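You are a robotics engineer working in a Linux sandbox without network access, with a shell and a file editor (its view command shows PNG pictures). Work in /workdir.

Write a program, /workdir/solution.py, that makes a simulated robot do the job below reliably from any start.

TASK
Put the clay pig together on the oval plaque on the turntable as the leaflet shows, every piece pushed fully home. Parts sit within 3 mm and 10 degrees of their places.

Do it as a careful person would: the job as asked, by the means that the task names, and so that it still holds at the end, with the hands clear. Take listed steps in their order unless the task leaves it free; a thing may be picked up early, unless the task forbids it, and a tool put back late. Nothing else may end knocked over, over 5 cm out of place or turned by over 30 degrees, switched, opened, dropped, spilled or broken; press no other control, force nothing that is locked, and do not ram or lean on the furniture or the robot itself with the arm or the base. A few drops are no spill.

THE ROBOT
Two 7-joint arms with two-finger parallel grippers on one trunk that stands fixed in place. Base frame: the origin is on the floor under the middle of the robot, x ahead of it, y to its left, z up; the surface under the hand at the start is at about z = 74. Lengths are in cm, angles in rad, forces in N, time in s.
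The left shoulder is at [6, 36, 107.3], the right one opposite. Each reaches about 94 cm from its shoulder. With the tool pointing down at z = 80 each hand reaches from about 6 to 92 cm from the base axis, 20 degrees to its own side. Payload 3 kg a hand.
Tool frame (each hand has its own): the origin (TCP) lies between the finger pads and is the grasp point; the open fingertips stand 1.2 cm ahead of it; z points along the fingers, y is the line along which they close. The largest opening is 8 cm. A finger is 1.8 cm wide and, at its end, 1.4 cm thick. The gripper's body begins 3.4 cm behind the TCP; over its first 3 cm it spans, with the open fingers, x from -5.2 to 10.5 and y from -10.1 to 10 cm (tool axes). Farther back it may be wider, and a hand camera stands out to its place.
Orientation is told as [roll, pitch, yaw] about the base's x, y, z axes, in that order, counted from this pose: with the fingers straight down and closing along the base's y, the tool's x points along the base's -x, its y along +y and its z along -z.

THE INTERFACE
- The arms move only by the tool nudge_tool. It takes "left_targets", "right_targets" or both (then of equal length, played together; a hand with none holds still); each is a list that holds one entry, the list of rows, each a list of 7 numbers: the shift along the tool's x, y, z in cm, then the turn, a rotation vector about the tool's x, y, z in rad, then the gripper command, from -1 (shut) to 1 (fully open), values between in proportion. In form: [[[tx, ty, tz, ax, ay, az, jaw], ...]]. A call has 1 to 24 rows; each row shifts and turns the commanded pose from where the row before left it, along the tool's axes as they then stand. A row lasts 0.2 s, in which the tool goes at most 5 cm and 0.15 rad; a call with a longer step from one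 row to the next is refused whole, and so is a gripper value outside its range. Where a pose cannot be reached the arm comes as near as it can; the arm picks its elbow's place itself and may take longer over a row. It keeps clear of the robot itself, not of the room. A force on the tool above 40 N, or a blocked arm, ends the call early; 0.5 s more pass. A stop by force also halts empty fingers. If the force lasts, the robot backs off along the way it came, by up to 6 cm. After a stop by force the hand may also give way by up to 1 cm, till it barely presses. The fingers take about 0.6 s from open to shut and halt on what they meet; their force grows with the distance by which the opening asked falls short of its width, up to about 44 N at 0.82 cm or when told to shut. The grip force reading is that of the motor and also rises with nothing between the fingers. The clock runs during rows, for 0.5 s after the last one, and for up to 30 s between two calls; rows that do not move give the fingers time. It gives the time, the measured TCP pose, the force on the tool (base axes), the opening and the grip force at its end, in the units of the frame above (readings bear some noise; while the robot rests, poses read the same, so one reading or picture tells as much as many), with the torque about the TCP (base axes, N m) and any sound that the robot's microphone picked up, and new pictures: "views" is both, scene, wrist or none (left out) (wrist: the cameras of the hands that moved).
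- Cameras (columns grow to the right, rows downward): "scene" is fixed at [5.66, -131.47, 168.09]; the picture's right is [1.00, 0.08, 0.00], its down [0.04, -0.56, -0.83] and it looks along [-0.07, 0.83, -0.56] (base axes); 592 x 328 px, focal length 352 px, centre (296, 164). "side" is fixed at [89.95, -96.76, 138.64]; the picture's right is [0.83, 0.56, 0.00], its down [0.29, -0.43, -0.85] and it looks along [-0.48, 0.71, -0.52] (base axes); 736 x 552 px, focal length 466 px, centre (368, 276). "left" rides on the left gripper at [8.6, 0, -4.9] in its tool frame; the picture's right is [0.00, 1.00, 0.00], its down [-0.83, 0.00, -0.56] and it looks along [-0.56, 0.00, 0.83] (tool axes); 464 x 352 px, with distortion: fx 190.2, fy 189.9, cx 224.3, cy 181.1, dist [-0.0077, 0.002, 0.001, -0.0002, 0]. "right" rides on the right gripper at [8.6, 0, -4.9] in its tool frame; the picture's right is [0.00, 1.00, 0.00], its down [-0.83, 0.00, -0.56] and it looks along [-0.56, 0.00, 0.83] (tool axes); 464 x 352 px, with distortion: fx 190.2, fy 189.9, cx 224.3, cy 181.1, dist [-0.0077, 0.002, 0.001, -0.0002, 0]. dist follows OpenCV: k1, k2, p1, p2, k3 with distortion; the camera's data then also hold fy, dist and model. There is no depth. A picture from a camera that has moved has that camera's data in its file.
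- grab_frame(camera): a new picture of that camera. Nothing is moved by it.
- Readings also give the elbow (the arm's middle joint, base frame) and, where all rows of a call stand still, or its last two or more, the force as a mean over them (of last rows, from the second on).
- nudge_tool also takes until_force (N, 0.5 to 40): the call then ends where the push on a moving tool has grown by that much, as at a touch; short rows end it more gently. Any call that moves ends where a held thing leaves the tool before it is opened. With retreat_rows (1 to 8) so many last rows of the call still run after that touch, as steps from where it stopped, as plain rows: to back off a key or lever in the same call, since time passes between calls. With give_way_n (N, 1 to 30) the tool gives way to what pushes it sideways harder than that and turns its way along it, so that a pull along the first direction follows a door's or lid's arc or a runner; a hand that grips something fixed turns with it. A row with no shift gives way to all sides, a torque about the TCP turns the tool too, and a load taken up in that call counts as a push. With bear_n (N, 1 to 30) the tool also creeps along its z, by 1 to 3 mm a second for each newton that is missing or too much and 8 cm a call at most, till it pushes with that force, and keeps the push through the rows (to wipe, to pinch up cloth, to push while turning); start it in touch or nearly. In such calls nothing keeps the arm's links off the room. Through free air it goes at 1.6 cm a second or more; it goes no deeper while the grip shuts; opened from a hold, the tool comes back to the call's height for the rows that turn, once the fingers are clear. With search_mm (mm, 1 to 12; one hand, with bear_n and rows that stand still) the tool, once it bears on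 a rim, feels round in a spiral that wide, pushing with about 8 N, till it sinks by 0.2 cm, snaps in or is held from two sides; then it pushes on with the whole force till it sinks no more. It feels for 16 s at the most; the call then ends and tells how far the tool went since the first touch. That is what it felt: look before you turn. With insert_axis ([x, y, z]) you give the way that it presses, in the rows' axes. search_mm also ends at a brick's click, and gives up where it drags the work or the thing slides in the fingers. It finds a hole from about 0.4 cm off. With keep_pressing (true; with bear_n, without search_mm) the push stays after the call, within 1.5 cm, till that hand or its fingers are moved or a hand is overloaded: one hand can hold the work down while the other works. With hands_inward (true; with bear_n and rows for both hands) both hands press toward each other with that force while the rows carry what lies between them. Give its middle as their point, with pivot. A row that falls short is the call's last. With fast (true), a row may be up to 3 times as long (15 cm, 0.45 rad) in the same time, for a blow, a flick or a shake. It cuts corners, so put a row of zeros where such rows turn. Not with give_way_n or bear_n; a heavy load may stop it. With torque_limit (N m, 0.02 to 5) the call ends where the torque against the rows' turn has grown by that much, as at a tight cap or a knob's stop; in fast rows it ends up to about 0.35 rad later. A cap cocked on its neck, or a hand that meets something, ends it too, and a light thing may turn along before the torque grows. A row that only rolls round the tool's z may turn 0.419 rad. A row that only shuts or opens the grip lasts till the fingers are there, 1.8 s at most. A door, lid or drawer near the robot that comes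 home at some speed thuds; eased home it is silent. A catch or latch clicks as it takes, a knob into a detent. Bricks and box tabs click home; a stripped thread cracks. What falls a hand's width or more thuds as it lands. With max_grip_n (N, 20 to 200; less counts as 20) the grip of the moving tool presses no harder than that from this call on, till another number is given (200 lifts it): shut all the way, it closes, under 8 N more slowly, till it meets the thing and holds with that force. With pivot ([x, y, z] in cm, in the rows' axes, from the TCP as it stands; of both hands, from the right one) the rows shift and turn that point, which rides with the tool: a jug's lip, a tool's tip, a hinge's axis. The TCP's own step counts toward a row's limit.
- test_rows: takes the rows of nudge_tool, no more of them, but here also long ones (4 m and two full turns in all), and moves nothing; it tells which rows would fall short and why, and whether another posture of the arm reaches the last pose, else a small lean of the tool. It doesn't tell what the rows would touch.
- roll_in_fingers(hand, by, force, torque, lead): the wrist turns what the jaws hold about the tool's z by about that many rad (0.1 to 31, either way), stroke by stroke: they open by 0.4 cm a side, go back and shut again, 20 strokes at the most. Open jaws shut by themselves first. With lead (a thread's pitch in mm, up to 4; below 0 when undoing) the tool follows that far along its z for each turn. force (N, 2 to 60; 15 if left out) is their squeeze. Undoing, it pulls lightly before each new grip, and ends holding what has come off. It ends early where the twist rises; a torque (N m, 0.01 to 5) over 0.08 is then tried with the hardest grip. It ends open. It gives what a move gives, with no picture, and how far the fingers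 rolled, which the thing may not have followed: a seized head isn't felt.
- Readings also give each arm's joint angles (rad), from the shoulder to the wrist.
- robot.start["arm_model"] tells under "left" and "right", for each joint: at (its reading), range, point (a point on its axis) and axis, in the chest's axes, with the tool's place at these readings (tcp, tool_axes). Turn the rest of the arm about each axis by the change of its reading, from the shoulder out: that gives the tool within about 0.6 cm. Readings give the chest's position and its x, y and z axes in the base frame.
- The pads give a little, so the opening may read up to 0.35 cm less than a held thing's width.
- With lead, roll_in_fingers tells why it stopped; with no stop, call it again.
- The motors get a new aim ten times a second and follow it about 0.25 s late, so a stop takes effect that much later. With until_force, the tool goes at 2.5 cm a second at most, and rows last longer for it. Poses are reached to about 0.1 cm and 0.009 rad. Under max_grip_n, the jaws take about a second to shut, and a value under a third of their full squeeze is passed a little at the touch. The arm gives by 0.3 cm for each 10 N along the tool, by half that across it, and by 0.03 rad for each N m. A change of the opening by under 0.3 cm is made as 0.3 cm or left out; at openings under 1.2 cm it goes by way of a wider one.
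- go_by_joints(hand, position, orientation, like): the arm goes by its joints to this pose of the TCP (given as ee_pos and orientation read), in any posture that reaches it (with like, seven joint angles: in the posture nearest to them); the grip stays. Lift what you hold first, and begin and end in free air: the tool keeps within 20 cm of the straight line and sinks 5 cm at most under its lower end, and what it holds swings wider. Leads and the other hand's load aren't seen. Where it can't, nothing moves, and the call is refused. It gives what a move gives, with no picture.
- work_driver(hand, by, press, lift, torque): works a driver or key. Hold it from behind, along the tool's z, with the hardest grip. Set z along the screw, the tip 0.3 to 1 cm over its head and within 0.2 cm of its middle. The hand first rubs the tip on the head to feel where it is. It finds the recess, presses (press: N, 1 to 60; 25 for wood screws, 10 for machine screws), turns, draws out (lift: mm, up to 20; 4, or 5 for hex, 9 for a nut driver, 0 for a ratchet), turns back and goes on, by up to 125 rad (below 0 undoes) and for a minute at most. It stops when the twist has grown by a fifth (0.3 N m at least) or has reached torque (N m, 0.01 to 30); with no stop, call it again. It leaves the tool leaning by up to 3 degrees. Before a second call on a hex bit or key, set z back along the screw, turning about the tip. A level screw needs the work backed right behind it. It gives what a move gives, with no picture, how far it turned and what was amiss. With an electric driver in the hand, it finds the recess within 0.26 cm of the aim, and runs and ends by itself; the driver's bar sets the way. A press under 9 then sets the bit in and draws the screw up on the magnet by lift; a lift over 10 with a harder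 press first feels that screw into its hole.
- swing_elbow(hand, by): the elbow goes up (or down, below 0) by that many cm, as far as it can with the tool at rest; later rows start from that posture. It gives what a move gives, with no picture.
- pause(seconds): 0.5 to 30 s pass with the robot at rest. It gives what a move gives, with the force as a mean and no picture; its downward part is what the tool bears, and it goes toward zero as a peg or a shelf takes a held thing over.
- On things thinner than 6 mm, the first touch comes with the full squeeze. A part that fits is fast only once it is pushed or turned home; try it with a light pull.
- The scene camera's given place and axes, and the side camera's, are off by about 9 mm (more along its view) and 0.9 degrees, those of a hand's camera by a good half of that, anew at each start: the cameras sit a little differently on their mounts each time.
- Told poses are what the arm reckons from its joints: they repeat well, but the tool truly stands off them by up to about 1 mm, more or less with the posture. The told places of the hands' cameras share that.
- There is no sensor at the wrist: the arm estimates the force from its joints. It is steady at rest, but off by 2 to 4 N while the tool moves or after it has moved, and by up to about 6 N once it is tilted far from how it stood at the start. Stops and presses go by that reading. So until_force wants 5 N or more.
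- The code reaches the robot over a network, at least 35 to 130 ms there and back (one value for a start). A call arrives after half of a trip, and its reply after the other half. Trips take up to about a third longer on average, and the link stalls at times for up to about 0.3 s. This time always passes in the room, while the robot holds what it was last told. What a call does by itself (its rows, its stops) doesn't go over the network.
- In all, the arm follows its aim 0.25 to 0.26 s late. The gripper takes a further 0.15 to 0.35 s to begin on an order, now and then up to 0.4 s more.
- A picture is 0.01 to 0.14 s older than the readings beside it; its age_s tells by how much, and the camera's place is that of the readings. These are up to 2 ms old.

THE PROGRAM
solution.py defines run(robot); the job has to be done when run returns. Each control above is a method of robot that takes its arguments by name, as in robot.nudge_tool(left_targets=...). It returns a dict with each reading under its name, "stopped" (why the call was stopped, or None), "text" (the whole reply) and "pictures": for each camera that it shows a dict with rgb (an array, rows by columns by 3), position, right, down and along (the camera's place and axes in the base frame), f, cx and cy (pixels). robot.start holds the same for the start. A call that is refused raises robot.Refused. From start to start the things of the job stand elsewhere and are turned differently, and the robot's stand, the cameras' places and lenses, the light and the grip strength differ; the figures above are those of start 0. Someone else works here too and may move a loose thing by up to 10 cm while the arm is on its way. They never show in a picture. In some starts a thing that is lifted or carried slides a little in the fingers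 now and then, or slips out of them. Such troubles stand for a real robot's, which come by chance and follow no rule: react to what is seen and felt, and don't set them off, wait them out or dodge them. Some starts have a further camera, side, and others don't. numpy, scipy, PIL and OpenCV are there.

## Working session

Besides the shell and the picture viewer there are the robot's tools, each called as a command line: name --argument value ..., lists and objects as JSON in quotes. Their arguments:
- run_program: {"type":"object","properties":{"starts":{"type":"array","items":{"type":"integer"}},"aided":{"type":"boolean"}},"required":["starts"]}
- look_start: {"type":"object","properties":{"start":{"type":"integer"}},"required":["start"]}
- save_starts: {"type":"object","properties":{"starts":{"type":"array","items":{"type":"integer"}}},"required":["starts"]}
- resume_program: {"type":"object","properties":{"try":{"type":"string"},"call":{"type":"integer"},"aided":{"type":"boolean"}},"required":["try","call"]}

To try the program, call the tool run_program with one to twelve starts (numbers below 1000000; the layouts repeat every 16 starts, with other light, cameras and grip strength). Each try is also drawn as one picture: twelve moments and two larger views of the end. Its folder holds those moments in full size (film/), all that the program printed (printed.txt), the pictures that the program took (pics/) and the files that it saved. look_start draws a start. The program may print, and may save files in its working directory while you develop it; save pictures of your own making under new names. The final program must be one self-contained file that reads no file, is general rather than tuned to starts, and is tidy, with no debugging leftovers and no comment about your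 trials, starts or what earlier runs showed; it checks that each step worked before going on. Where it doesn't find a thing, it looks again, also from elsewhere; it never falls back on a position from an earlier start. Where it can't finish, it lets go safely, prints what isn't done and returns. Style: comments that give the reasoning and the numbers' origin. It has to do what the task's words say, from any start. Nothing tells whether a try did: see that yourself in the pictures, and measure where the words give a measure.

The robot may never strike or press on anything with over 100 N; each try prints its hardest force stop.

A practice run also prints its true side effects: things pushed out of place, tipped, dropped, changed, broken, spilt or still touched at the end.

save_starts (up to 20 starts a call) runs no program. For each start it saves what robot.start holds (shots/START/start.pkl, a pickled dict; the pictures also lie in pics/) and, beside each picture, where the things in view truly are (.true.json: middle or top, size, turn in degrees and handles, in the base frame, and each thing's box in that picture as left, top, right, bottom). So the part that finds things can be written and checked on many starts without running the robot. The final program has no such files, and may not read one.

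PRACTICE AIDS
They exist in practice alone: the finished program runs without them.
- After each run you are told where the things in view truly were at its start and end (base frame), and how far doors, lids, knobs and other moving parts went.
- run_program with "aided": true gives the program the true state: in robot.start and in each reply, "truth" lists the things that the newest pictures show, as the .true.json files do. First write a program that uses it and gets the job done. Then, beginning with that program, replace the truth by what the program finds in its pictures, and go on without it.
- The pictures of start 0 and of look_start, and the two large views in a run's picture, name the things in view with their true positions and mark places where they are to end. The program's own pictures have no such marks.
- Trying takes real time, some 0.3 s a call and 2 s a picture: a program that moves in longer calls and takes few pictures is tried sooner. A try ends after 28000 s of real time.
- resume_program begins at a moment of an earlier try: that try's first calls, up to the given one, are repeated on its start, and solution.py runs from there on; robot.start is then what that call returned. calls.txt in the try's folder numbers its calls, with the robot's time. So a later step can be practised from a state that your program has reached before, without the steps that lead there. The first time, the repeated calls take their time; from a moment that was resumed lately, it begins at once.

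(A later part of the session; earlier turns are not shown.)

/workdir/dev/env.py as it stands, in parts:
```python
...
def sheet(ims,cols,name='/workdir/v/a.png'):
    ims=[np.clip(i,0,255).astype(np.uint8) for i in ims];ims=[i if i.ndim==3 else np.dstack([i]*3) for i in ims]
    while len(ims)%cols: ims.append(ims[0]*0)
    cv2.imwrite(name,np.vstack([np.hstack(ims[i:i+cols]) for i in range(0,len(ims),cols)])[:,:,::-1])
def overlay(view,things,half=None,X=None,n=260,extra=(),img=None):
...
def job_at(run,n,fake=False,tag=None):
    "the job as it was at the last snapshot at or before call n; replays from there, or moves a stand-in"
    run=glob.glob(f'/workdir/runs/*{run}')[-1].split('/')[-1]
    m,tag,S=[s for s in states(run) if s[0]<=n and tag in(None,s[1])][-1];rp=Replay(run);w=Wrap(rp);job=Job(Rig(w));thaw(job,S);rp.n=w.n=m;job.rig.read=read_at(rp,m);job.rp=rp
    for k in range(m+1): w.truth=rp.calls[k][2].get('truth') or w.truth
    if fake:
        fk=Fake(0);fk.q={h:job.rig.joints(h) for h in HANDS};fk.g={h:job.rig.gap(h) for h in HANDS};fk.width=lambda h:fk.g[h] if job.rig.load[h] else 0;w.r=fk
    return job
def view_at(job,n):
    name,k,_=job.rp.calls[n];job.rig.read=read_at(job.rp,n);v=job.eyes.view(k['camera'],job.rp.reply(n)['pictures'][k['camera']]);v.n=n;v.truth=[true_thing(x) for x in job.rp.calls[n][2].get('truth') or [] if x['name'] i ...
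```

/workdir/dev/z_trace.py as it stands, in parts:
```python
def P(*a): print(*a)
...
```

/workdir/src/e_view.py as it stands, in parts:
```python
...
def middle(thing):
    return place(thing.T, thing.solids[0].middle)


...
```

run_program --starts '[103,104,107,109,111,96,97,98,99,100,101,102]' --aided true

```text
start 103: the program ran to its end; ended at 1119 s after 799 calls; force stops 0; side effects: none; picture: runs/029_start103/film.png
truly, at the start (base frame, cm): clay arm middle [49.3, -15.7, 75.7], turned 2.0 degrees; clay arm middle [49.5, -34.8, 75.7], turned -104.0 degrees; curly clay tail middle [49.2, -24.1, 75.6], turned -34.0 degrees; clay pig body middle [67.1, 28.0, 77.6], turned -90.0 degrees; clay collar middle [75.0, 27.1, 75.4], turned -24.0 degrees; clay snout middle [63.9, -10.0, 76.2], turned 56.0 degrees; pointed clay hat middle [58.8, -13.4, 76.9], turned 176.0 degrees; clay ear middle [70.7, -20.1, 75.5], turned -45.0 degrees; clay ear middle [69.0, -16.1, 75.5], turned -179.0 degrees; clay pig head middle [67.1, 39.0, 77.2], turned -90.0 degrees; clay trotter middle [45.9, 19.4, 75.9], turned 84.0 degrees; clay trotter middle [54.4, 45.4, 75.9], turned -126.0 degrees; clay apple middle [73.4, 16.4, 76.1], turned 9.0 degrees; oval clay plaque middle [60.1, 5.0, 85.9], turned -90.0 degrees; figure turntable plate middle [60.1, 5.0, 80.3], turned to -0.0 degrees (shut 0.0, open 360.0); dowel block middle [59.1, -23.0, 75.8], turned -90.0 degrees
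truly, at the end (base frame, cm): clay arm middle [60.3, 7.0, 86.1], turned -139.0 degrees; clay arm middle [60.3, 2.3, 86.2], turned -44.0 degrees; curly clay tail middle [65.5, 4.6, 84.4], turned 101.0 degrees; clay pig body middle [62.4, 4.6, 85.0], turned -90.0 degrees; clay collar middle [62.4, 4.6, 88.3], turned -40.0 degrees; clay snout middle [59.9, 4.7, 91.0], turned 88.0 degrees; pointed clay hat middle [62.5, 4.7, 94.4], turned 179.0 degrees; clay ear middle [62.4, 1.9, 93.0], turned 88.0 degrees; clay ear middle [62.6, 7.3, 93.0], turned 90.0 degrees; clay pig head middle [62.5, 4.6, 91.2], turned -92.0 degrees; clay trotter middle [57.8, 7.3, 83.3], turned -92.0 degrees; clay trotter middle [57.7, 2.2, 83.3], turned -93.0 degrees; clay apple middle [61.2, -1.0, 83.5], turned -102.0 degrees; dowel block middle [59.1, -23.0, 75.8], turned -90.0 degrees; figure turntable plate middle [60.3, 5.6, 80.3], turned to 4.1 degrees (shut 0.0, open 360.0)
truly, parts that move: figure turntable plate turns from 0 (shut) to 360 (open) degrees: -0 at the start, -38 to 10.9 on the way, 4.1 at the end

start 104: the program ran to its end; ended at 1086 s after 750 calls; force stops 0; side effects: none; picture: runs/029_start104/film.png
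truly, at the start (base frame, cm): clay arm middle [74.5, -40.8, 75.7], turned 177.0 degrees; clay arm middle [68.7, -35.9, 75.7], turned 159.0 degrees; curly clay tail middle [45.4, -30.4, 75.6], turned -40.0 degrees; clay pig body middle [67.1, 13.0, 77.6], turned -90.0 degrees; clay collar middle [66.8, 33.5, 75.4], turned -36.0 degrees; clay snout middle [59.5, -26.8, 76.2], turned -173.0 degrees; pointed clay hat middle [70.3, -27.3, 76.9], turned -138.0 degrees; clay ear middle [52.5, -49.3, 75.5], turned -78.0 degrees; clay ear middle [57.1, -50.5, 75.5], turned 107.0 degrees; clay pig head middle [67.1, 24.0, 77.2], turned -90.0 degrees; clay trotter middle [49.3, 29.5, 75.9], turned 108.0 degrees; clay trotter middle [45.5, 0.1, 75.9], turned 37.0 degrees; clay apple middle [47.7, 10.2, 76.1], turned -70.0 degrees; dowel block middle [59.1, -38.0, 75.8], turned -90.0 degrees; oval clay plaque middle [60.1, -10.0, 85.9], turned -90.0 degrees; figure turntable plate middle [60.1, -10.0, 80.3], turned to -0.0 degrees (shut 0.0, open 360.0)
truly, at the end (base frame, cm): clay arm middle [59.7, -12.4, 86.1], turned -27.0 degrees; clay arm middle [58.7, -7.8, 86.1], turned -105.0 degrees; curly clay tail middle [64.3, -8.9, 84.4], turned 109.0 degrees; clay pig body middle [61.3, -9.6, 85.0], turned -78.0 degrees; clay collar middle [61.3, -9.6, 88.3], turned -30.0 degrees; clay snout middle [58.8, -9.8, 91.0], turned -84.0 degrees; pointed clay hat middle [61.4, -9.6, 94.4], turned -139.0 degrees; clay ear middle [61.1, -6.9, 93.0], turned 95.0 degrees; clay ear middle [61.6, -12.2, 93.0], turned 96.0 degrees; clay pig head middle [61.4, -9.6, 91.2], turned -84.0 degrees; clay trotter middle [57.2, -13.1, 83.3], turned -79.0 degrees; clay trotter middle [56.1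, -8.0, 83.3], turned -81.0 degrees; clay apple middle [61.3, -15.4, 83.5], turned -126.0 degrees; dowel block middle [59.1, -38.0, 75.8], turned -90.0 degrees; oval clay plaque middle [60.2, -9.8, 85.9], turned -78.0 degrees; figure turntable plate middle [60.1, -10.0, 80.3], turned to 12.1 degrees (shut 0.0, open 360.0)
truly, parts that move: figure turntable plate turns from 0 (shut) to 360 (open) degrees: -0 at the start, -0.6 to 12.8 on the way, 12.1 at the end

start 107: the program ran to its end; ended at 1069 s after 731 calls; force stops 0; side effects: none; picture: runs/029_start107/film.png
truly, at the start (base frame, cm): clay arm middle [44.5, -37.7, 75.7], turned -79.0 degrees; clay arm middle [59.0, -42.6, 75.7], turned 124.0 degrees; curly clay tail middle [63.5, -22.7, 75.6], turned 3.0 degrees; clay pig body middle [62.1, 23.0, 77.6], turned -90.0 degrees; clay collar middle [70.3, 27.7, 75.4], turned -63.0 degrees; clay snout middle [68.1, -13.2, 76.2], turned -16.0 degrees; pointed clay hat middle [42.0, -16.9, 76.9], turned -157.0 degrees; clay ear middle [71.2, -8.0, 75.5], turned -77.0 degrees; clay ear middle [64.0, -17.3, 75.5], turned 152.0 degrees; clay pig head middle [62.1, 34.0, 77.2], turned -90.0 degrees; clay trotter middle [48.5, 17.8, 75.9], turned 94.0 degrees; clay trotter middle [68.3, 40.3, 75.9], turned 147.0 degrees; clay apple middle [41.8, 18.8, 76.1], turned -101.0 degrees; oval clay plaque middle [55.1, 0.0, 85.9], turned -90.0 degrees; dowel block middle [54.1, -28.0, 75.8], turned -90.0 degrees; figure turntable plate middle [55.1, 0.0, 80.3], turned to 0.0 degrees (shut 0.0, open 360.0)
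truly, at the end (base frame, cm): clay arm middle [53.9, 2.4, 86.2], turned -122.0 degrees; clay arm middle [53.9, -2.3, 86.1], turned -40.0 degrees; curly clay tail middle [59.2, 0.2, 84.4], turned 80.0 degrees; clay pig body middle [56.1, 0.1, 85.0], turned -89.0 degrees; clay collar middle [56.1, 0.1, 88.3], turned -82.0 degrees; clay snout middle [53.6, 0.0, 91.0], turned -89.0 degrees; pointed clay hat middle [56.2, 0.1, 94.4], turned -161.0 degrees; clay ear middle [56.2, -2.6, 93.0], turned 91.0 degrees; clay ear middle [56.1, 2.8, 93.0], turned 91.0 degrees; clay pig head middle [56.2, 0.1, 91.2], turned -89.0 degrees; clay trotter middle [51.4, 2.7, 83.3], turned -92.0 degrees; clay trotter middle [51.4, -2.5, 83.3], turned -91.0 degrees; clay apple middle [55.0, -5.6, 83.5], turned -148.0 degrees; dowel block middle [54.1, -28.0, 75.8], turned -90.0 degrees
truly, parts that move: figure turntable plate turns from 0 (shut) to 360 (open) degrees: 0 at the start, -0.7 to 2.9 on the way, 0.7 at the end; light switch rocker turns from -7 (shut) to 7 (open) degrees: 7 at the start, 7 to 7 on the way, 7 at the end

start 109: the program ran to its end; ended at 989 s after 654 calls; force stops 0; side effects: none; picture: runs/029_start109/film.png
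truly, at the start (base frame, cm): clay arm middle [66.7, -47.4, 75.7], turned -23.0 degrees; clay arm middle [44.6, -50.2, 75.7], turned -83.0 degrees; clay pig body middle [62.1, 13.0, 77.6], turned -90.0 degrees; clay collar middle [43.3, 9.4, 75.4], turned 12.0 degrees; clay snout middle [48.3, -50.6, 76.5], turned -129.0 degrees; pointed clay hat middle [41.9, -39.0, 75.8], turned -56.0 degrees; clay ear middle [39.7, -31.9, 75.5], turned -147.0 degrees; clay ear middle [50.4, -51.4, 75.5], turned 104.0 degrees; clay pig head middle [62.1, 24.0, 77.2], turned -90.0 degrees; clay trotter middle [45.8, 17.1, 75.9], turned 40.0 degrees; clay trotter middle [44.5, 24.0, 75.9], turned 83.0 degrees; clay apple middle [69.4, 3.7, 76.1], turned 67.0 degrees; oval clay plaque middle [55.1, -10.0, 85.9], turned -90.0 degrees; figure turntable plate middle [55.1, -10.0, 80.3], turned to -0.0 degrees (shut 0.0, open 360.0); dowel block middle [54.1, -38.0, 75.8], turned -90.0 degrees; figure turntable middle [55.1, -10.0, 77.1], turned -90.0 degrees
truly, at the end (base frame, cm): clay arm middle [53.9, -12.3, 86.1], turned -57.0 degrees; clay arm middle [54.4, -7.6, 86.1], turned -121.0 degrees; curly clay tail middle [59.4, -10.5, 84.4], turned 84.0 degrees; clay pig body middle [56.3, -10.1, 85.0], turned -96.0 degrees; clay collar middle [56.4, -10.1, 88.3], turned 2.0 degrees; clay snout middle [53.7, -9.8, 91.0], turned 82.0 degrees; pointed clay hat middle [56.4, -10.1, 94.4], turned -106.0 degrees; clay ear middle [56.7, -7.5, 93.0], turned 84.0 degrees; clay ear middle [56.0, -12.8, 93.0], turned 84.0 degrees; clay pig head middle [56.4, -10.1, 91.2], turned -97.0 degrees; clay trotter middle [51.2, -12.0, 83.3], turned -99.0 degrees; clay trotter middle [52.0,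 -6.8, 83.3], turned -100.0 degrees; clay apple middle [54.4, -15.6, 83.5], turned -111.0 degrees; dowel block middle [54.1, -38.0, 75.8], turned -90.0 degrees; oval clay plaque middle [55.2, -10.0, 85.9], turned -98.0 degrees; figure turntable plate middle [55.1, -10.0, 80.3], turned to -8.2 degrees (shut 0.0, open 360.0)
truly, parts that move: figure turntable plate turns from 0 (shut) to 360 (open) degrees: -0 at the start, -8.4 to 3.5 on the way, -8.2 at the end

start 111: the program ran to its end; ended at 1162 s after 832 calls; force stops 0; side effects: none; picture: runs/029_start111/film.png
truly, at the start (base frame, cm): clay arm middle [46.4, -29.5, 75.7], turned 75.0 degrees; clay arm middle [60.3, -33.7, 75.7], turned 41.0 degrees; curly clay tail middle [55.2, -34.7, 75.6], turned 23.0 degrees; clay pig body middle [67.1, 28.0, 77.6], turned -90.0 degrees; clay collar middle [42.9, 12.5, 75.2], turned 178.0 degrees; clay snout middle [47.1, -17.1, 76.2], turned 133.0 degrees; pointed clay hat middle [70.7, -20.8, 75.8], turned 11.0 degrees; clay ear middle [72.5, -17.1, 75.5], turned -5.0 degrees; clay ear middle [70.3, -36.6, 75.5], turned 45.0 degrees; clay pig head middle [67.1, 39.0, 77.2], turned -90.0 degrees; clay trotter middle [67.6, 20.4, 75.9], turned 100.0 degrees; clay trotter middle [49.1, 39.7, 75.9], turned -147.0 degrees; clay apple middle [51.0, 18.5, 76.1], turned -75.0 degrees; oval clay plaque middle [60.1, 5.0, 85.9], turned -90.0 degrees; dowel block middle [59.1, -23.0, 75.8], turned -90.0 degrees; figure turntable plate middle [60.1, 5.0, 80.3], turned to 0.0 degrees (shut 0.0, open 360.0)
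truly, at the end (base frame, cm): clay arm middle [59.5, 2.5, 86.2], turned -44.0 degrees; clay arm middle [59.5, 7.2, 86.1], turned -129.0 degrees; curly clay tail middle [64.7, 4.8, 84.4], turned 101.0 degrees; clay pig body middle [61.6, 4.9, 85.0], turned -90.0 degrees; clay collar middle [61.7, 4.9, 88.3], turned 175.0 degrees; clay snout middle [59.1, 5.0, 91.0], turned 86.0 degrees; pointed clay hat middle [61.6, 4.8, 94.4], turned -45.0 degrees; clay ear middle [61.9, 7.5, 93.0], turned 86.0 degrees; clay ear middle [61.4, 2.2, 93.0], turned 85.0 degrees; clay pig head middle [61.7, 4.8, 91.2], turned -94.0 degrees; clay trotter middle [57.1, 7.8, 83.3], turned -95.0 degrees; clay trotter middle [56.7, 2.7, 83.3], turned -94.0 degrees; clay apple middle [60.1, -0.7, 83.5], turned 15.0 degrees; dowel block middle [59.1, -23.0, 75.8], turned -90.0 degrees; oval clay plaque middle [60.5, 4.9, 85.9], turned -94.0 degrees
truly, parts that move: figure turntable plate turns from 0 (shut) to 360 (open) degrees: 0 at the start, -3.5 to 1.7 on the way, -3.5 at the end

start 96: the program ran to its end; ended at 1237 s after 806 calls; force stops 0; side effects: none; picture: runs/029_start96/film.png
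truly, at the start (base frame, cm): clay arm middle [47.9, -26.5, 76.0], turned -102.0 degrees; clay arm middle [75.4, -32.4, 75.7], turned 146.0 degrees; clay pig body middle [72.1, 23.0, 77.6], turned -90.0 degrees; clay collar middle [73.7, 15.0, 75.4], turned 116.0 degrees; clay snout middle [51.2, -22.8, 76.2], turned 179.0 degrees; pointed clay hat middle [52.6, -29.5, 76.9], turned -30.0 degrees; clay ear middle [76.0, -39.6, 75.5], turned 124.0 degrees; clay ear middle [75.7, -36.0, 75.5], turned 17.0 degrees; clay pig head middle [72.1, 34.0, 77.2], turned -90.0 degrees; clay trotter middle [56.5, 40.8, 75.9], turned 61.0 degrees; clay trotter middle [79.7, 8.4, 75.9], turned -107.0 degrees; clay apple middle [79.7, 37.9, 76.1], turned 115.0 degrees; oval clay plaque middle [65.1, 0.0, 85.9], turned -90.0 degrees; figure turntable plate middle [65.1, 0.0, 80.3], turned to 0.0 degrees (shut 0.0, open 360.0); figure turntable middle [65.1, 0.0, 77.1], turned -90.0 degrees; dowel block middle [64.1, -28.0, 75.8], turned -90.0 degrees
truly, at the end (base frame, cm): clay arm middle [63.4, -2.2, 86.1], turned 132.0 degrees; clay arm middle [63.2, 2.5, 86.1], turned -137.0 degrees; curly clay tail middle [68.6, 0.4, 84.4], turned 105.0 degrees; clay pig body middle [65.5, 0.2, 85.0], turned -87.0 degrees; clay collar middle [65.4, 0.3, 88.3], turned 108.0 degrees; clay snout middle [62.9, 0.1, 91.0], turned 93.0 degrees; pointed clay hat middle [65.5, 0.2, 94.4], turned -82.0 degrees; clay ear middle [65.4, 2.9, 93.0], turned 93.0 degrees; clay ear middle [65.7, -2.4, 93.0], turned 93.0 degrees; clay pig head middle [65.6, 0.2, 91.2], turned -87.0 degrees; clay trotter middle [60.9, -2.5, 83.3], turned -86.0 degrees; clay trotter middle [60.7, 2.6, 83.3], turned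 -87.0 degrees; clay apple middle [64.6, -5.4, 83.5], turned -31.0 degrees; dowel block middle [64.1, -28.0, 75.8], turned -90.0 degrees
truly, parts that move: figure turntable plate turns from 0 (shut) to 360 (open) degrees: 0 at the start, -3.4 to 7.6 on the way, 5.5 at the end

start 97: the program ran to its end; ended at 926 s after 668 calls; force stops 0; side effects: none; picture: runs/029_start97/film.png
truly, at the start (base frame, cm): clay arm middle [38.2, -18.0, 76.0], turned 19.0 degrees; clay arm middle [37.9, -29.8, 76.0], turned -118.0 degrees; curly clay tail middle [66.0, -35.6, 75.6], turned 40.0 degrees; clay pig body middle [62.1, 13.0, 77.6], turned -90.0 degrees; clay collar middle [41.4, 19.0, 75.4], turned 174.0 degrees; clay snout middle [43.8, -26.4, 76.2], turned 65.0 degrees; pointed clay hat middle [66.3, -27.9, 76.9], turned 149.0 degrees; clay ear middle [55.5, -51.2, 75.5], turned 56.0 degrees; clay ear middle [67.2, -32.0, 75.5], turned -85.0 degrees; clay pig head middle [62.1, 24.0, 77.2], turned -90.0 degrees; clay trotter middle [50.6, 18.6, 75.9], turned -37.0 degrees; clay trotter middle [36.0, 9.2, 75.1], turned -150.0 degrees; clay apple middle [56.1, 28.5, 76.1], turned 143.0 degrees; oval clay plaque middle [55.1, -10.0, 85.9], turned -90.0 degrees; figure turntable plate middle [55.1, -10.0, 80.3], turned to 0.0 degrees (shut 0.0, open 360.0); figure turntable middle [55.1, -10.0, 77.1], turned -90.0 degrees
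truly, at the end (base frame, cm): clay arm middle [54.6, -7.6, 86.1], turned 2.0 degrees; clay arm middle [54.1, -12.3, 86.1], turned 124.0 degrees; curly clay tail middle [59.6, -10.4, 84.4], turned 84.0 degrees; clay pig body middle [56.5, -10.2, 85.0], turned -96.0 degrees; clay collar middle [56.5, -10.2, 88.3], turned 176.0 degrees; clay snout middle [54.0, -9.9, 91.0], turned 84.0 degrees; pointed clay hat middle [56.6, -10.1, 94.4], turned 106.0 degrees; clay ear middle [56.3, -12.8, 93.1], turned 76.0 degrees; clay ear middle [56.9, -7.5, 93.0], turned 84.0 degrees; clay pig head middle [56.6, -10.2, 91.2], turned -96.0 degrees; clay trotter middle [51.5, -12.3, 83.3], turned -97.0 degrees; clay trotter middle [52.0, -7.2, 83.3], turned -96.0 degrees; clay apple middle [54.9, -15.8, 83.5], turned -168.0 degrees; dowel block middle [54.1, -38.0, 75.8], turned -90.0 degrees; oval clay plaque middle [55.4, -10.1, 85.9], turned -95.0 degrees; figure turntable plate middle [55.1, -10.0, 80.3], turned to -4.8 degrees (shut 0.0, open 360.0)
truly, parts that move: figure turntable plate turns from 0 (shut) to 360 (open) degrees: 0 at the start, -9 to 2.5 on the way, -4.8 at the end

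start 98: the program ran to its end; ended at 858 s after 584 calls; force stops 0; side effects: pig tail on the floor; picture: runs/029_start98/film.png
truly, at the start (base frame, cm): clay arm middle [72.7, -40.6, 75.7], turned -25.0 degrees; clay arm middle [48.0, -47.8, 75.7], turned -158.0 degrees; curly clay tail middle [44.8, -44.5, 75.6], turned -175.0 degrees; clay pig body middle [67.1, 13.0, 77.6], turned -90.0 degrees; clay collar middle [56.3, 27.9, 75.4], turned -29.0 degrees; clay snout middle [52.9, -53.3, 76.2], turned -117.0 degrees; pointed clay hat middle [70.2, -44.8, 76.9], turned 39.0 degrees; clay ear middle [49.1, -33.6, 75.5], turned 16.0 degrees; clay ear middle [47.7, -43.5, 75.5], turned -86.0 degrees; clay pig head middle [67.1, 24.0, 77.2], turned -90.0 degrees; clay trotter middle [80.4, 16.7, 75.0], turned -1.0 degrees; clay trotter middle [74.5, 6.1, 75.9], turned -65.0 degrees; clay apple middle [51.2, 7.3, 76.1], turned 84.0 degrees; oval clay plaque middle [60.1, -10.0, 85.9], turned -90.0 degrees; figure turntable plate middle [60.1, -10.0, 80.3], turned to 0.0 degrees (shut 0.0, open 360.0); dowel block middle [59.1, -38.0, 75.8], turned -90.0 degrees
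truly, at the end (base frame, cm): clay arm middle [59.3, -12.4, 86.2], turned -45.0 degrees; clay arm middle [59.4, -7.7, 86.2], turned -136.0 degrees; curly clay tail middle [24.7, -32.0, 0.7], turned 30.0 degrees; clay pig body middle [61.5, -10.1, 85.0], turned -91.0 degrees; clay collar middle [61.6, -10.1, 88.3], turned -26.0 degrees; clay snout middle [52.9, -53.3, 76.2], turned -116.0 degrees; pointed clay hat middle [70.2, -44.8, 76.9], turned 39.0 degrees; clay ear middle [49.1, -33.6, 75.5], turned 16.0 degrees; clay ear middle [48.7, -42.5, 75.5], turned -68.0 degrees; clay pig head middle [67.1, 24.0, 77.2], turned -90.0 degrees; clay trotter middle [56.8, -7.4, 83.3], turned -92.0 degrees; clay trotter middle [56.6, -12.6, 83.3], turned -91.0 degrees; clay apple middle [60.2, -15.8, 83.5], turned 170.0 degrees; dowel block middle [59.1, -38.0, 75.8], turned -90.0 degrees; oval clay plaque middle [60.3, -10.0, 85.9], turned -91.0 degrees; figure turntable plate middle [60.1, -10.0, 80.3], turned to -1.5 degrees (shut 0.0, open 360.0)
truly, parts that move: figure turntable plate turns from 0 (shut) to 360 (open) degrees: 0 at the start, -1.6 to 1.2 on the way, -1.5 at the end

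start 99: the program ran to its end; ended at 985 s after 664 calls; force stops 0; side effects: none; picture: runs/029_start99/film.png
truly, at the start (base frame, cm): clay arm middle [60.9, -50.3, 75.7], turned 77.0 degrees; clay arm middle [62.5, -27.0, 75.7], turned -61.0 degrees; curly clay tail middle [68.1, -49.9, 75.6], turned 161.0 degrees; clay pig body middle [67.1, 13.0, 77.6], turned -90.0 degrees; clay collar middle [52.5, 28.9, 75.4], turned -89.0 degrees; clay snout middle [56.2, -52.4, 76.2], turned 110.0 degrees; pointed clay hat middle [47.7, -25.9, 76.9], turned 38.0 degrees; clay ear middle [73.3, -27.4, 75.5], turned 13.0 degrees; clay ear middle [47.0, -33.3, 75.5], turned -83.0 degrees; clay pig head middle [67.1, 24.0, 77.2], turned -90.0 degrees; clay trotter middle [76.5, 20.6, 75.9], turned -24.0 degrees; clay trotter middle [82.1, 5.0, 75.2], turned 115.0 degrees; clay apple middle [50.8, 7.3, 76.1], turned 6.0 degrees; dowel block middle [59.1, -38.0, 75.8], turned -90.0 degrees; oval clay plaque middle [60.1, -10.0, 85.9], turned -90.0 degrees; figure turntable plate middle [60.1, -10.0, 80.3], turned to 0.0 degrees (shut 0.0, open 360.0)
truly, at the end (base frame, cm): clay arm middle [59.4, -12.3, 86.1], turned -48.0 degrees; clay arm middle [59.2, -7.6, 86.1], turned -111.0 degrees; curly clay tail middle [64.6, -9.7, 84.4], turned 98.0 degrees; clay pig body middle [61.5, -9.9, 85.0], turned -87.0 degrees; clay collar middle [61.4, -9.8, 88.3], turned -82.0 degrees; clay snout middle [58.9, -9.9, 91.0], turned 93.0 degrees; pointed clay hat middle [61.5, -9.8, 94.4], turned 52.0 degrees; clay ear middle [61.5, -7.1, 93.0], turned 91.0 degrees; clay ear middle [61.6, -12.5, 93.0], turned 92.0 degrees; clay pig head middle [61.6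, -9.8, 91.2], turned -88.0 degrees; clay trotter middle [56.9, -12.8, 83.3], turned -86.0 degrees; clay trotter middle [56.6, -7.6, 83.3], turned -88.0 degrees; clay apple middle [60.7, -15.6, 83.5], turned 82.0 degrees; dowel block middle [59.1, -38.0, 75.8], turned -90.0 degrees; oval clay plaque middle [60.4, -9.9, 85.9], turned -86.0 degrees; figure turntable plate middle [60.1, -10.0, 80.3], turned to 4.2 degrees (shut 0.0, open 360.0)
truly, parts that move: figure turntable plate turns from 0 (shut) to 360 (open) degrees: 0 at the start, -0.7 to 4.4 on the way, 4.2 at the end

start 100: the program ran to its end; ended at 1258 s after 763 calls; force stops 0; side effects: none; picture: runs/029_start100/film.png
truly, at the start (base frame, cm): clay arm middle [58.3, -26.4, 75.7], turned 98.0 degrees; clay arm middle [85.0, -22.2, 75.7], turned 12.0 degrees; curly clay tail middle [83.0, -26.7, 75.6], turned -38.0 degrees; clay pig body middle [77.1, 28.0, 77.6], turned -90.0 degrees; clay collar middle [85.0, 16.1, 75.4], turned -140.0 degrees; clay snout middle [87.0, 1.1, 75.3], turned -32.0 degrees; pointed clay hat middle [79.7, -17.5, 76.9], turned -99.0 degrees; clay ear middle [87.1, -15.3, 75.9], turned 33.0 degrees; clay ear middle [69.3, -36.5, 75.5], turned -31.0 degrees; clay pig head middle [77.1, 39.0, 77.2], turned -90.0 degrees; clay trotter middle [62.7, 37.2, 75.9], turned -116.0 degrees; clay trotter middle [65.0, 32.4, 75.9], turned -169.0 degrees; clay apple middle [55.5, 18.5, 76.1], turned 72.0 degrees; oval clay plaque middle [70.1, 5.0, 85.9], turned -90.0 degrees; figure turntable plate middle [70.1, 5.0, 80.3], turned to 0.0 degrees (shut 0.0, open 360.0); dowel block middle [69.1, -23.0, 75.8], turned -90.0 degrees
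truly, at the end (base frame, cm): clay arm middle [69.3, 3.4, 86.1], turned -39.0 degrees; clay arm middle [69.2, 8.1, 86.1], turned -138.0 degrees; curly clay tail middle [74.5, 5.9, 84.4], turned 81.0 degrees; clay pig body middle [71.4, 5.8, 85.0], turned -88.0 degrees; clay collar middle [71.5, 5.8, 88.3], turned -143.0 degrees; clay snout middle [68.9, 5.8, 91.0], turned 91.0 degrees; pointed clay hat middle [71.5, 5.8, 94.4], turned -179.0 degrees; clay ear middle [71.6, 3.1, 93.0], turned -89.0 degrees; clay ear middle [71.5, 8.5, 93.0], turned 91.0 degrees; clay pig head middle [71.6, 5.8, 91.2], turned -89.0 degrees; clay trotter middle [66.7, 8.2, 83.3], turned -88.0 degrees; clay trotter middle [66.8, 3.1, 83.3], turned -88.0 degrees; clay apple middle [70.5, 0.1, 83.5], turned 145.0 degrees
truly, parts that move: figure turntable plate turns from 0 (shut) to 360 (open) degrees: 0 at the start, -1.1 to 7.4 on the way, 4.8 at the end

start 101: the program ran to its end; ended at 1081 s after 771 calls; force stops 0; side effects: none; picture: runs/029_start101/film.png
truly, at the start (base frame, cm): clay arm middle [54.7, -53.1, 75.7], turned -68.0 degrees; clay arm middle [68.2, -53.4, 75.7], turned 14.0 degrees; curly clay tail middle [76.5, -43.6, 75.6], turned 20.0 degrees; clay pig body middle [72.1, 13.0, 77.6], turned -90.0 degrees; clay collar middle [57.0, 24.9, 75.4], turned 60.0 degrees; clay snout middle [49.6, -25.9, 76.2], turned 108.0 degrees; pointed clay hat middle [60.3, -50.1, 76.9], turned 2.0 degrees; clay ear middle [54.3, -33.1, 75.5], turned -6.0 degrees; clay ear middle [74.9, -31.4, 75.5], turned 117.0 degrees; clay pig head middle [72.1, 24.0, 77.2], turned -90.0 degrees; clay trotter middle [75.9, 3.5, 75.9], turned -151.0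 degrees; clay trotter middle [50.9, 4.0, 75.9], turned 105.0 degrees; clay apple middle [64.9, 14.7, 76.1], turned 0.0 degrees; dowel block middle [64.1, -38.0, 75.8], turned -90.0 degrees; oval clay plaque middle [65.1, -10.0, 85.9], turned -90.0 degrees; figure turntable plate middle [65.1, -10.0, 80.3], turned to -0.0 degrees (shut 0.0, open 360.0)
truly, at the end (base frame, cm): clay arm middle [64.8, -7.7, 86.1], turned -139.0 degrees; clay arm middle [64.1, -12.4, 86.1], turned -50.0 degrees; curly clay tail middle [69.7, -10.8, 84.4], turned 92.0 degrees; clay pig body middle [66.6, -10.3, 85.0], turned -99.0 degrees; clay collar middle [66.6, -10.3, 88.3], turned 51.0 degrees; clay snout middle [64.1, -10.1, 91.0], turned -95.0 degrees; pointed clay hat middle [66.6, -10.4, 94.4], turned 3.0 degrees; clay ear middle [66.4, -13.0, 93.0], turned 84.0 degrees; clay ear middle [66.9, -7.7, 93.0], turned 84.0 degrees; clay pig head middle [66.7, -10.3, 91.2], turned -96.0 degrees; clay trotter middle [61.6, -12.2, 83.3], turned -99.0 degrees; clay trotter middle [62.3, -7.1, 83.3], turned -97.0 degrees; clay apple middle [64.6, -15.8, 83.5], turned -16.0 degrees; dowel block middle [64.1, -38.0, 75.8], turned -90.0 degrees; oval clay plaque middle [65.5, -10.1, 85.9], turned -99.0 degrees
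truly, parts that move: figure turntable plate turns from 0 (shut) to 360 (open) degrees: -0 at the start, -8.4 to 3.6 on the way, -8.4 at the end

start 102: the program ran to its end; ended at 921 s after 640 calls; force stops 0; side effects: none; picture: runs/029_start102/film.png
truly, at the start (base frame, cm): clay arm middle [77.7, -24.5, 75.7], turned -74.0 degrees; clay arm middle [71.0, -48.5, 75.7], turned -155.0 degrees; curly clay tail middle [48.9, -22.3, 75.6], turned 23.0 degrees; clay pig body middle [72.1, 18.0, 77.6], turned -90.0 degrees; clay collar middle [49.4, 18.0, 75.4], turned 58.0 degrees; clay snout middle [68.7, -22.6, 76.2], turned -30.0 degrees; pointed clay hat middle [77.9, -37.3, 76.9], turned -14.0 degrees; clay ear middle [64.9, -48.6, 75.5], turned 15.0 degrees; clay ear middle [53.4, -37.1, 75.5], turned 58.0 degrees; clay pig head middle [72.1, 29.0, 77.2], turned -90.0 degrees; clay trotter middle [62.1, 20.2, 75.9], turned -37.0 degrees; clay trotter middle [50.0, 26.2, 75.9], turned -55.0 degrees; clay apple middle [49.7, 32.2, 76.1], turned -108.0 degrees; dowel block middle [64.1, -33.0, 75.8], turned -90.0 degrees; oval clay plaque middle [65.1, -5.0, 85.9], turned -90.0 degrees; figure turntable plate middle [65.1, -5.0, 80.3], turned to -0.0 degrees (shut 0.0, open 360.0)
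truly, at the end (base frame, cm): clay arm middle [64.5, -2.5, 86.1], turned -135.0 degrees; clay arm middle [64.0, -7.3, 86.1], turned -47.0 degrees; curly clay tail middle [69.5, -5.4, 84.4], turned 95.0 degrees; clay pig body middle [66.4, -5.1, 85.0], turned -96.0 degrees; clay collar middle [66.4, -5.1, 88.3], turned 55.0 degrees; clay snout middle [63.8, -4.8, 91.0], turned 84.0 degrees; pointed clay hat middle [66.4, -5.1, 94.4], turned -52.0 degrees; clay ear middle [66.1, -7.8, 93.0], turned 84.0 degrees; clay ear middle [66.7, -2.5, 93.0], turned 82.0 degrees; clay pig head middle [66.5, -5.1, 91.2], turned -96.0 degrees; clay trotter middle [61.3, -7.2, 83.3], turned -98.0 degrees; clay trotter middle [62.0, -2.0, 83.3], turned -96.0 degrees; clay apple middle [64.6, -10.7, 83.5], turned -108.0 degrees; dowel block middle [64.1, -33.0, 75.8], turned -90.0 degrees
truly, parts that move: figure turntable plate turns from 0 (shut) to 360 (open) degrees: -0 at the start, -7.2 to 0.7 on the way, -6.7 at the end
```

```bash
cd /workdir && export OPENBLAS_NUM_THREADS=1 && python3 dev/judge.py '029*'; for s in 96 97 98 99 100 101 102 103 104 107 109 111; do echo "-- $s: $(grep -h '^ *Step' runs/029_start$s/printed.txt runs/029_start$s/log.txt | sort | uniq -c | tr '\n' ';' | tr -s ' ')"; done; ./lg 029_start98 | sed -E 's/( mo:-)+/ mo-/g; s/( sh:-)+/ sh-/g' | cut -c1-400
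```

```text
29_start100 body 1.1/0.3 t0 y0.0 | appl 0.9/0.8 t0 | trot 0.6/0.3 t0 y0.0 | trot 1.5/0.3 t0 y0.0 | arm 1.8/0.3 t8 | arm 1.9/0.2 t8 | coll 0.5/0.2 t0 | tail 1.0/0.0 t6 | head 1.1/0.1 t0 y-1.0 | snou 2.3/1.4 t9 y0.0 | ear 2.8/0.1 t8 y0.0 | ear 2.8/0.1 t8 y0.0 | hat 1.0/-0.3 t0
29_start101 body 0.9/0.3 t0 y0.0 | appl 0.9/0.8 t0 | trot 1.2/0.3 t0 y0.0 | trot 1.6/0.3 t0 y2.0 | arm 2.6/0.9 t8 | arm 1.7/0.0 t6 | coll 0.9/0.2 t0 | tail 1.3/0.4 t6 | head 0.2/0.1 t0 y3.0 | snou 1.7/0.5 t9 y1.0 | ear 2.9/0.2 t8 y0.0 | ear 2.4/-0.6 t8 y0.0 | hat 1.4/-0.3 t0
29_start102 body 1.1/0.3 t0 y1.0 | appl 0.8/0.8 t0 | trot 1.0/0.3 t0 y-1.0 | trot 0.6/0.3 t0 y1.0 | arm 2.4/0.9 t6 | arm 2.0/0.6 t8 | coll 1.0/0.2 t0 | tail 1.1/0.1 t6 | head 0.5/0.1 t0 y1.0 | snou 2.4/1.5 t10 y0.0 | ear 3.2/0.3 t8 y0.0 | ear 2.4/-0.6 t8 y-2.0 | hat 1.0/-0.3 t0
29_start103 body 1.3/0.3 t0 y1.0 | appl 0.9/0.8 t0 | trot 0.9/0.3 t0 y-2.0 | trot 1.1/0.3 t0 y-1.0 | arm 0.7/0.0 t6 | arm 2.1/0.3 t8 | coll 1.3/0.2 t0 | tail 1.0/0.0 t6 | head 0.8/0.1 t0 y-1.0 | snou 1.5/0.4 t9 y0.0 | ear 2.8/0.1 t8 y0.0 | ear 2.8/0.1 t8 y2.0 | hat 1.0/-0.3 t0
29_start104 body 0.9/0.3 t0 y0.0 | appl 1.2/0.8 t0 | trot 0.3/0.3 t0 y-1.0 | trot 0.3/0.3 t0 y-3.0 | arm 2.2/0.6 t6 | arm 1.6/0.0 t6 | coll 0.9/0.2 t0 | tail 1.1/-0.2 t5 | head 0.6/0.1 t0 y-6.0 | snou 1.7/0.5 t9 y0.0 | ear 2.4/-0.6 t8 y0.0 | ear 2.9/0.2 t8 y-1.0 | hat 0.3/-0.3 t0
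29_start107 body 1.0/0.3 t0 y1.0 | appl 0.9/0.8 t0 | trot 0.4/0.3 t0 y-1.0 | trot 0.4/0.3 t0 y-2.0 | arm 2.2/0.9 t8 | arm 1.1/0.7 t6 | coll 1.0/0.2 t0 | tail 1.1/0.0 t6 | head 0.1/0.1 t0 y1.0 | snou 1.6/0.4 t9 y0.0 | ear 2.8/0.1 t8 y0.0 | ear 2.8/0.1 t8 y0.0 | hat 0.3/-0.3 t0
29_start109 body 1.1/0.3 t0 y2.0 | appl 1.2/0.8 t0 | trot 1.1/0.3 t0 y-1.0 | trot 1.1/0.3 t0 y-2.0 | arm 2.4/0.9 t8 | arm 1.5/-0.2 t6 | coll 0.7/0.2 t0 | tail 1.4/0.2 t6 | head 0.7/0.1 t0 y1.0 | snou 2.4/1.5 t9 y-1.0 | ear 3.0/0.3 t8 y1.0 | ear 2.3/-0.5 t8 y1.0 | hat 0.3/-0.3 t0
29_start111 body 1.3/0.3 t0 y4.0 | appl 1.5/0.8 t0 | trot 1.6/0.3 t0 y0.0 | trot 0.5/0.3 t0 y-1.0 | arm 1.6/0.7 t6 | arm 1.5/-0.4 t8 | coll 0.9/0.2 t0 | tail 1.4/0.0 t6 | head 0.2/0.1 t0 y0.0 | snou 1.6/0.5 t9 y0.0 | ear 2.6/-0.5 t8 y-1.0 | ear 2.8/0.2 t8 y0.0 | hat 1.0/-0.3 t0
029_start96 body 0.7/0.3 t0 y0.0 | appl 1.5/0.8 t0 | trot 1.3/0.3 t0 y1.0 | trot 1.6/0.3 t0 y0.0 | arm 1.9/0.3 t8 | arm 2.3/0.8 t8 | coll 1.1/0.2 t0 | tail 1.1/0.1 t6 | head 1.2/0.1 t0 y0.0 | snou 2.3/1.4 t9 y0.0 | ear 2.2/-0.6 t8 y0.0 | ear 2.9/0.2 t8 y0.0 | hat 1.0/-0.3 t0
029_start97 body 1.0/0.3 t0 y-1.0 | appl 0.8/0.8 t0 | trot 1.2/0.3 t0 y-2.0 | trot 0.5/0.3 t0 y-1.0 | arm 1.8/0.3 t8 | arm 2.0/0.6 t6 | coll 1.0/0.2 t0 | tail 1.6/0.0 t6 | head 0.2/0.1 t0 y-1.0 | snou 1.6/0.6 t9 y0.0 | ear 1.5/0.1 t7 y-8.0 | ear 2.9/0.2 t8 y0.0 | hat 1.0/-0.3 t0
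029_start98 body 0.8/0.3 t0 y0.0 | appl 1.0/0.8 t0 | trot 0.6/0.3 t0 y0.0 | trot 1.1/0.3 t0 y-1.0 | arm 1.1/0.7 t6 | arm 1.2/0.7 t6 | coll 1.3/0.2 t0 | tail 953.2/-722.0 t26 | head 372.1/-139.9 t0 y1.0 | snou 781.8/106.7 t-70 y-26.0 | ear 580.7/391.5 t41 y-74.0 | ear 628.6/-478.0 t41 y-74.0 | hat 689.6/-35.3 t0
029_start99 body 1.3/0.3 t0 y-1.0 | appl 1.3/0.8 t0 | trot 0.8/0.3 t0 y0.0 | trot 0.7/0.3 t0 y-2.0 | arm 1.9/0.3 t8 | arm 2.3/0.8 t8 | coll 2.0/0.2 t0 | tail 1.1/0.1 t5 | head 0.2/0.1 t0 y-2.0 | snou 2.3/1.4 t9 y1.0 | ear 2.9/0.1 t8 y0.0 | ear 2.8/0.1 t8 y-1.0 | hat 1.0/-0.3 t0
-- 96: 
-- 97: 
-- 98:  1 Step 6: the grip on the arm failed.; 1 Step 8: the grip on the tail failed.; 2 Step 8: what looked like the tail is the ear.;
-- 99: 
-- 100: 
-- 101:  1 Step 10: the snout has shifted in the fingers.; 1 Step 1: the body slipped out.;
-- 102: 
-- 103:  1 Step 6: the arm does not go home.;
-- 104:  1 Step 10: the snout has shifted in the fingers.; 1 Step 12: stopped (right hand): the held thing left the tool; the commanded pose is now the measured one.; 1 Step 12: the ear slipped out.; 1 Step 8: the grip on the tail failed.; 1 Step 8: what looked like the tail is the ear.;
-- 107:  1 Step 2: the apple is not where it was seen.; 1 Step 6: the arm has shifted in the fingers.;
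-- 109: 
-- 111:  1 Step 13: the hat does not go home.; 1 Step 7: the grip on the collar failed.; 2 Step 8: what looked like the tail is the ear.;

body@0: parts @42 insp mo:l4.2 @55 se:c0.8 x67**F** v478/2 ok [0 -1 0] 0d
apple@77: insp mo:l3.4 @92 se:c0.8 x108**** v627/2 ok [0 0 1] 0d
trotter@114: insp insp mo:l5.2 mo- @136 se:c0.9 x117**** v138/1 ok [-1 1 0] 0d
trotter@160: PROV @166 mo- make sh:l17.2 sh:l17.2 sh:l15.5 sh:l13.5 sh:l13.5 sh:l13.5 sh:l9.5 sh:l28.5 lay sear parts @186 insp mo- make mo:l5.7 sh:l9.5 lay @208 insp mo:l5.7 @227 se:c1.5 way_1.3s_None x118**** v138/1 ok [0 1 0] 0d
arm@251: PROV @257 insp insp mo- mo:r9.5 @274 se:c1.0 x100***** v41/0 ok [1 0 1] 6d
arm@300: mo- make mo:r7.4 sh:r12.9 <Step 6: the grip on the arm failed> @307 sear parts @313 insp mo:r11.6 @326 se:c0.6 x116***** v14/1 ok [-1 -1 1] 6d
collar@355: insp mo:l5.7 @368 se:c0.4 x113**** v692/7 ok [1 1 0] 0d
tail@392: insp <Step 8: what looked like the tail is the ear> @399 insp <Step 8: what looked like the tail is the ear> @405 insp mo- make mo- mo:r10.3 sh:r7.4 !#420 heard: thud, thud! <Step 8: the grip on the tail failed> @421 sear parts['tail'] @429 PLATE parts['tail'] @440 parts['tail'] @482 PLATE parts['tail'] @492 parts['tail'] @534 PLATE parts['tail'] @544 parts['tail'] @583
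FINAL body [1 0 0] 0d | apple [1 0 1] 0d | trotter [0 0 0] 0d | trotter [1 1 0] 0d | arm [1 -1 1] 6d | arm [-1 0 1] 6d | collar [1 1 0] 0d <END 7 858.0 170.019892943>
```

```bash
cd /workdir && export OPENBLAS_NUM_THREADS=1 && ./lg 029_start98 392 424 -m | cut -c1-220 | head -90; cat dev/show_insp.py | head -30
```

```text
 v692/7 ok [1 1 0] 0d
tail@392: insp .47 .47 .46 .04 .43 .46 .46 .05 .46 .45 .47 .18 .45 .70 .04 .70 .15 .12 .21 .18 <Step 8: what looked like the tail is the ear>
tail@399: insp .53 .52 .50 .03 .39 .52 .51 .06 .40 .52 .52 .07 .40 .87 .03 .54 .23 .08 .23 .19 <Step 8: what looked like the tail is the ear>
tail@405: insp .24 .32 .64 .34 .59 .64 mo:- make mo:- mo:r10.3 sh:r7.4 .66 !#420 heard: thud, thud! <Step 8: the grip on the tail failed>
tail@421: sear
# show_insp KIND RUN:call ... : the views of the inspect that begins at that call, with the pose before and after, and the truth
exec(open('/workdir/dev/env.py').read())
ims=[];kind=sys.argv[1]
for a in sys.argv[2:]:
    run,n=a.split(':');n=int(n);job=job_at(run,n,tag='advance');n=job.rig.robot.n;nxt=[s[0] for s in states(glob.glob(f'/workdir/runs/*{run}')[-1].split('/')[-1]) if s[0]>n][0]
    V=[view_at(job,m) for m in range(n+1,nxt+1) if job.rp.calls[m][0]=='grab_frame']
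    p=[t for t in job.room.loose if t.kind==kind and t not in job.inspected][0];V=[v for v in V if v.scale(middle(p))>8][:3];T0=p.T
    r=job.match(p,V);tr=min([t for t in V[0].truth if t.kind==kind],key=lambda t:np.linalg.norm(middle(t)-middle(p)));P(a,r,middle(p),p.T[:3,2],'true',middle(tr),tr.T[:3,2],job.match(tr,V))
    ims+=[overlay(v,[p],3,middle(p),190,job.beside(p)) for v in V]+[np.zeros((190,190,3))]*(3-len(V))+[overlay(v,[tr],3,middle(p),190,job.beside(p)) for v in V]+[np.zeros((190,190,3))]*(3-len(V))
sheet(ims,6)
```

```bash
cd /workdir && export OPENBLAS_NUM_THREADS=1 && awk '/^== step 7 tail call 405/,/^== step 7 tail call 429/' runs/029_start98/log.txt | cut -c1-260 | head -60; cat > /tmp/s.py <<'EOF'
exec(open('/workdir/dev/env.py').read())
job=job_at('029_start98',405,tag='advance');ims=[]
for m in range(406,428):
    if job.rp.calls[m][0]=='grab_frame':
        v=view_at(job,m);tr=[t for t in v.truth if t.kind=='tail'];P(m,[(middle(t),t.T[:3,2]) for t in tr])
        if m<422: ims.append(overlay(v,[],4.5,np.array([44.8,-44.5,75.6]),300))
sheet(ims,3)
EOF
python3 /tmp/s.py
```

```text
== step 7 tail call 405 t 554
-- inspect ['tail']
#406  565.5 r go_by  -> [49.62, -38.77, 83.86] F[0.5, -0.5, -0.3] M[0.17, 0.0, 0.04] g2.3/0.0 
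#408  566.6 r go_by  -> [45.7, -43.83, 85.09] F[-0.2, 0.5, 0.0] M[0.02, 0.01, 0.14] g2.3/0.0 
   refit tail 0.24 96 v2 0.1s
#410  568.0 r go_by  -> [43.26, -49.75, 83.79] F[-0.9, 0.3, 0.6] M[0.03, -0.04, -0.02] g2.3/0.1 
   refit tail 0.32 137 v3 0.4s
   refit tail 0.64 177 v3 0.4s
   refit tail 0.34 139 v3 0.5s
   refit tail 0.59 177 v3 0.4s
   refit tail 0.64 177 v3 0.1s
   confirm tail [ 44.78 -43.98  75.57] [-0.07  1.    0.  ] [err tail [ 0.3 -0.8 -0.3] 1d]
   plan_move 1.0s None
-- make_room [7]
   plan_move 0.1s None
   plan_move 0.3s right tail c10.3 w1.4 op3.0 pick el60/az-146/cam-146 c0.8 seat el63/az-107/cam164 c0.6
   plan_shift 1.7s right tail c7.4 w2.5 op4.1 pick el90/az0/cam24 c2.3 seat el90/az0/cam-36 c0.5
#412  574.0 r nudge 1r [0. 0. 0.] j4.1  -> [43.29, -49.75, 83.81] F[-0.71, -0.05, 0.63] M[0.05, 0.0, -0.03] g4.1/0.1 
#413  576.0 r go_by  -> [43.01, -48.54, 82.59] F[-0.7, -2.0, -1.1] M[0.31, -0.14, -0.01] g4.1/0.1 
#414  578.0 r go_by  -> [42.8, -47.28, 81.64] F[1.6, -1.3, -0.4] M[0.18, 0.2, 0.03] g4.1/0.1 
#415  580.1 r go_by  -> [42.87, -45.98, 81.23] F[0.0, -1.7, 0.7] M[0.19, 0.03, 0.11] g4.1/0.1 
#416  582.1 r go_by  -> [43.16, -44.79, 81.26] F[-0.9, -0.2, 0.9] M[0.01, -0.12, 0.04] g4.1/0.0 
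   refit tail 0.66 71 v1 0.0s
   confirm tail [ 44.71 -43.93  75.57] [-0.08  1.    0.  ] [err tail [-0.4 -0.3 -0.3] 0d]
#418  585.0 r nudge 6r [2.46 0.   4.92] j4.1 {'until_force': 8} -> [45.41, -43.73, 76.42] F[0.2, -0.5, 0.8] M[0.11, 0.01, 0.14] g4.1/0.1 
#419  586.1 r nudge 1r [0. 0. 0.] j0.0  -> [45.41, -43.75, 76.4] F[0.48, -0.69, 0.53] M[0.13, 0.04, 0.15] g0.0/23.4 
#420  587.5 r nudge 1r [0. 0. 0.] j4.1  -> [45.41, -43.75, 76.41] F[0.46, -0.67, 0.52] M[0.15, 0.04, 0.14] g4.1/0.0 heard: thud, thud
#421  588.6 r nudge 3r [-2.46  0.   -4.92] j4.1  -> [43.14, -44.81, 81.26] F[-1.0, -1.3, 0.4] M[0.2, -0.09, 0.12] g4.1/0.0 
Step 8: the grip on the tail failed.
== step 7 tail call 421 t 589
-- search [array([ 44.78, -43.98,  75.57]), 11]
#422  591.2 r go_by  -> [46.13, -51.41, 93.71] F[-0.8, -1.5, 0.6] M[0.24, -0.13, 0.12] g4.1/0.0 
#423  593.6 r go_by  -> [45.93, -45.47, 90.62] F[0.8, -0.3, 0.1] M[0.17, 0.05, 0.2] g4.1/0.1 
#425  595.8 r go_by  -> [48.18, -56.99, 97.34] F[-0.2, 0.6, -0.9] M[0.12, -0.08, 0.03] g4.1/0.2 
#426  597.9 r go_by  -> [41.38, -54.44, 87.3] F[0.0, -0.3, -1.5] M[0.12, -0.01, 0.06] g4.1/0.0 
#428  601.2 r go_by  -> [41.42, -34.93, 87.2] F[-1.4, 0.6, -0.7] M[-0.06, -0.19, 0.03] g4.1/0.0 
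   refit snout 0.82 197 v3 0.1s
   refit ear 0.14 158 v3 0.0s
   refit ear 0.87 159 v3 0.0s
-- parts 1s missing ['tail'] hea[67. 24.]t0 sno[ 53. -53.]t0 hat[ 70. -45.]t0 ear[ 49. -34.]t90 ear[ 48. -43.]t90
== step 7 tail call 429 t 601
407 [(array([ 44.75, -43.9 ,  75.6 ]), array([-0.09,  1.  ,  0.  ]))]
409 [(array([ 44.75, -43.9 ,  75.6 ]), array([-0.09,  1.  ,  0.  ]))]
411 [(array([ 44.75, -43.9 ,  75.6 ]), array([-0.09,  1.  ,  0.  ]))]
417 [(array([ 44.75, -43.9 ,  75.6 ]), array([-0.09,  1.  ,  0.  ]))]
424 [(array([ 25.  , -32.52,   0.7 ]), array([ 0.5 , -0.87,  0.  ]))]
427 [(array([ 25.  , -32.52,   0.7 ]), array([ 0.5 , -0.87,  0.  ]))]
```

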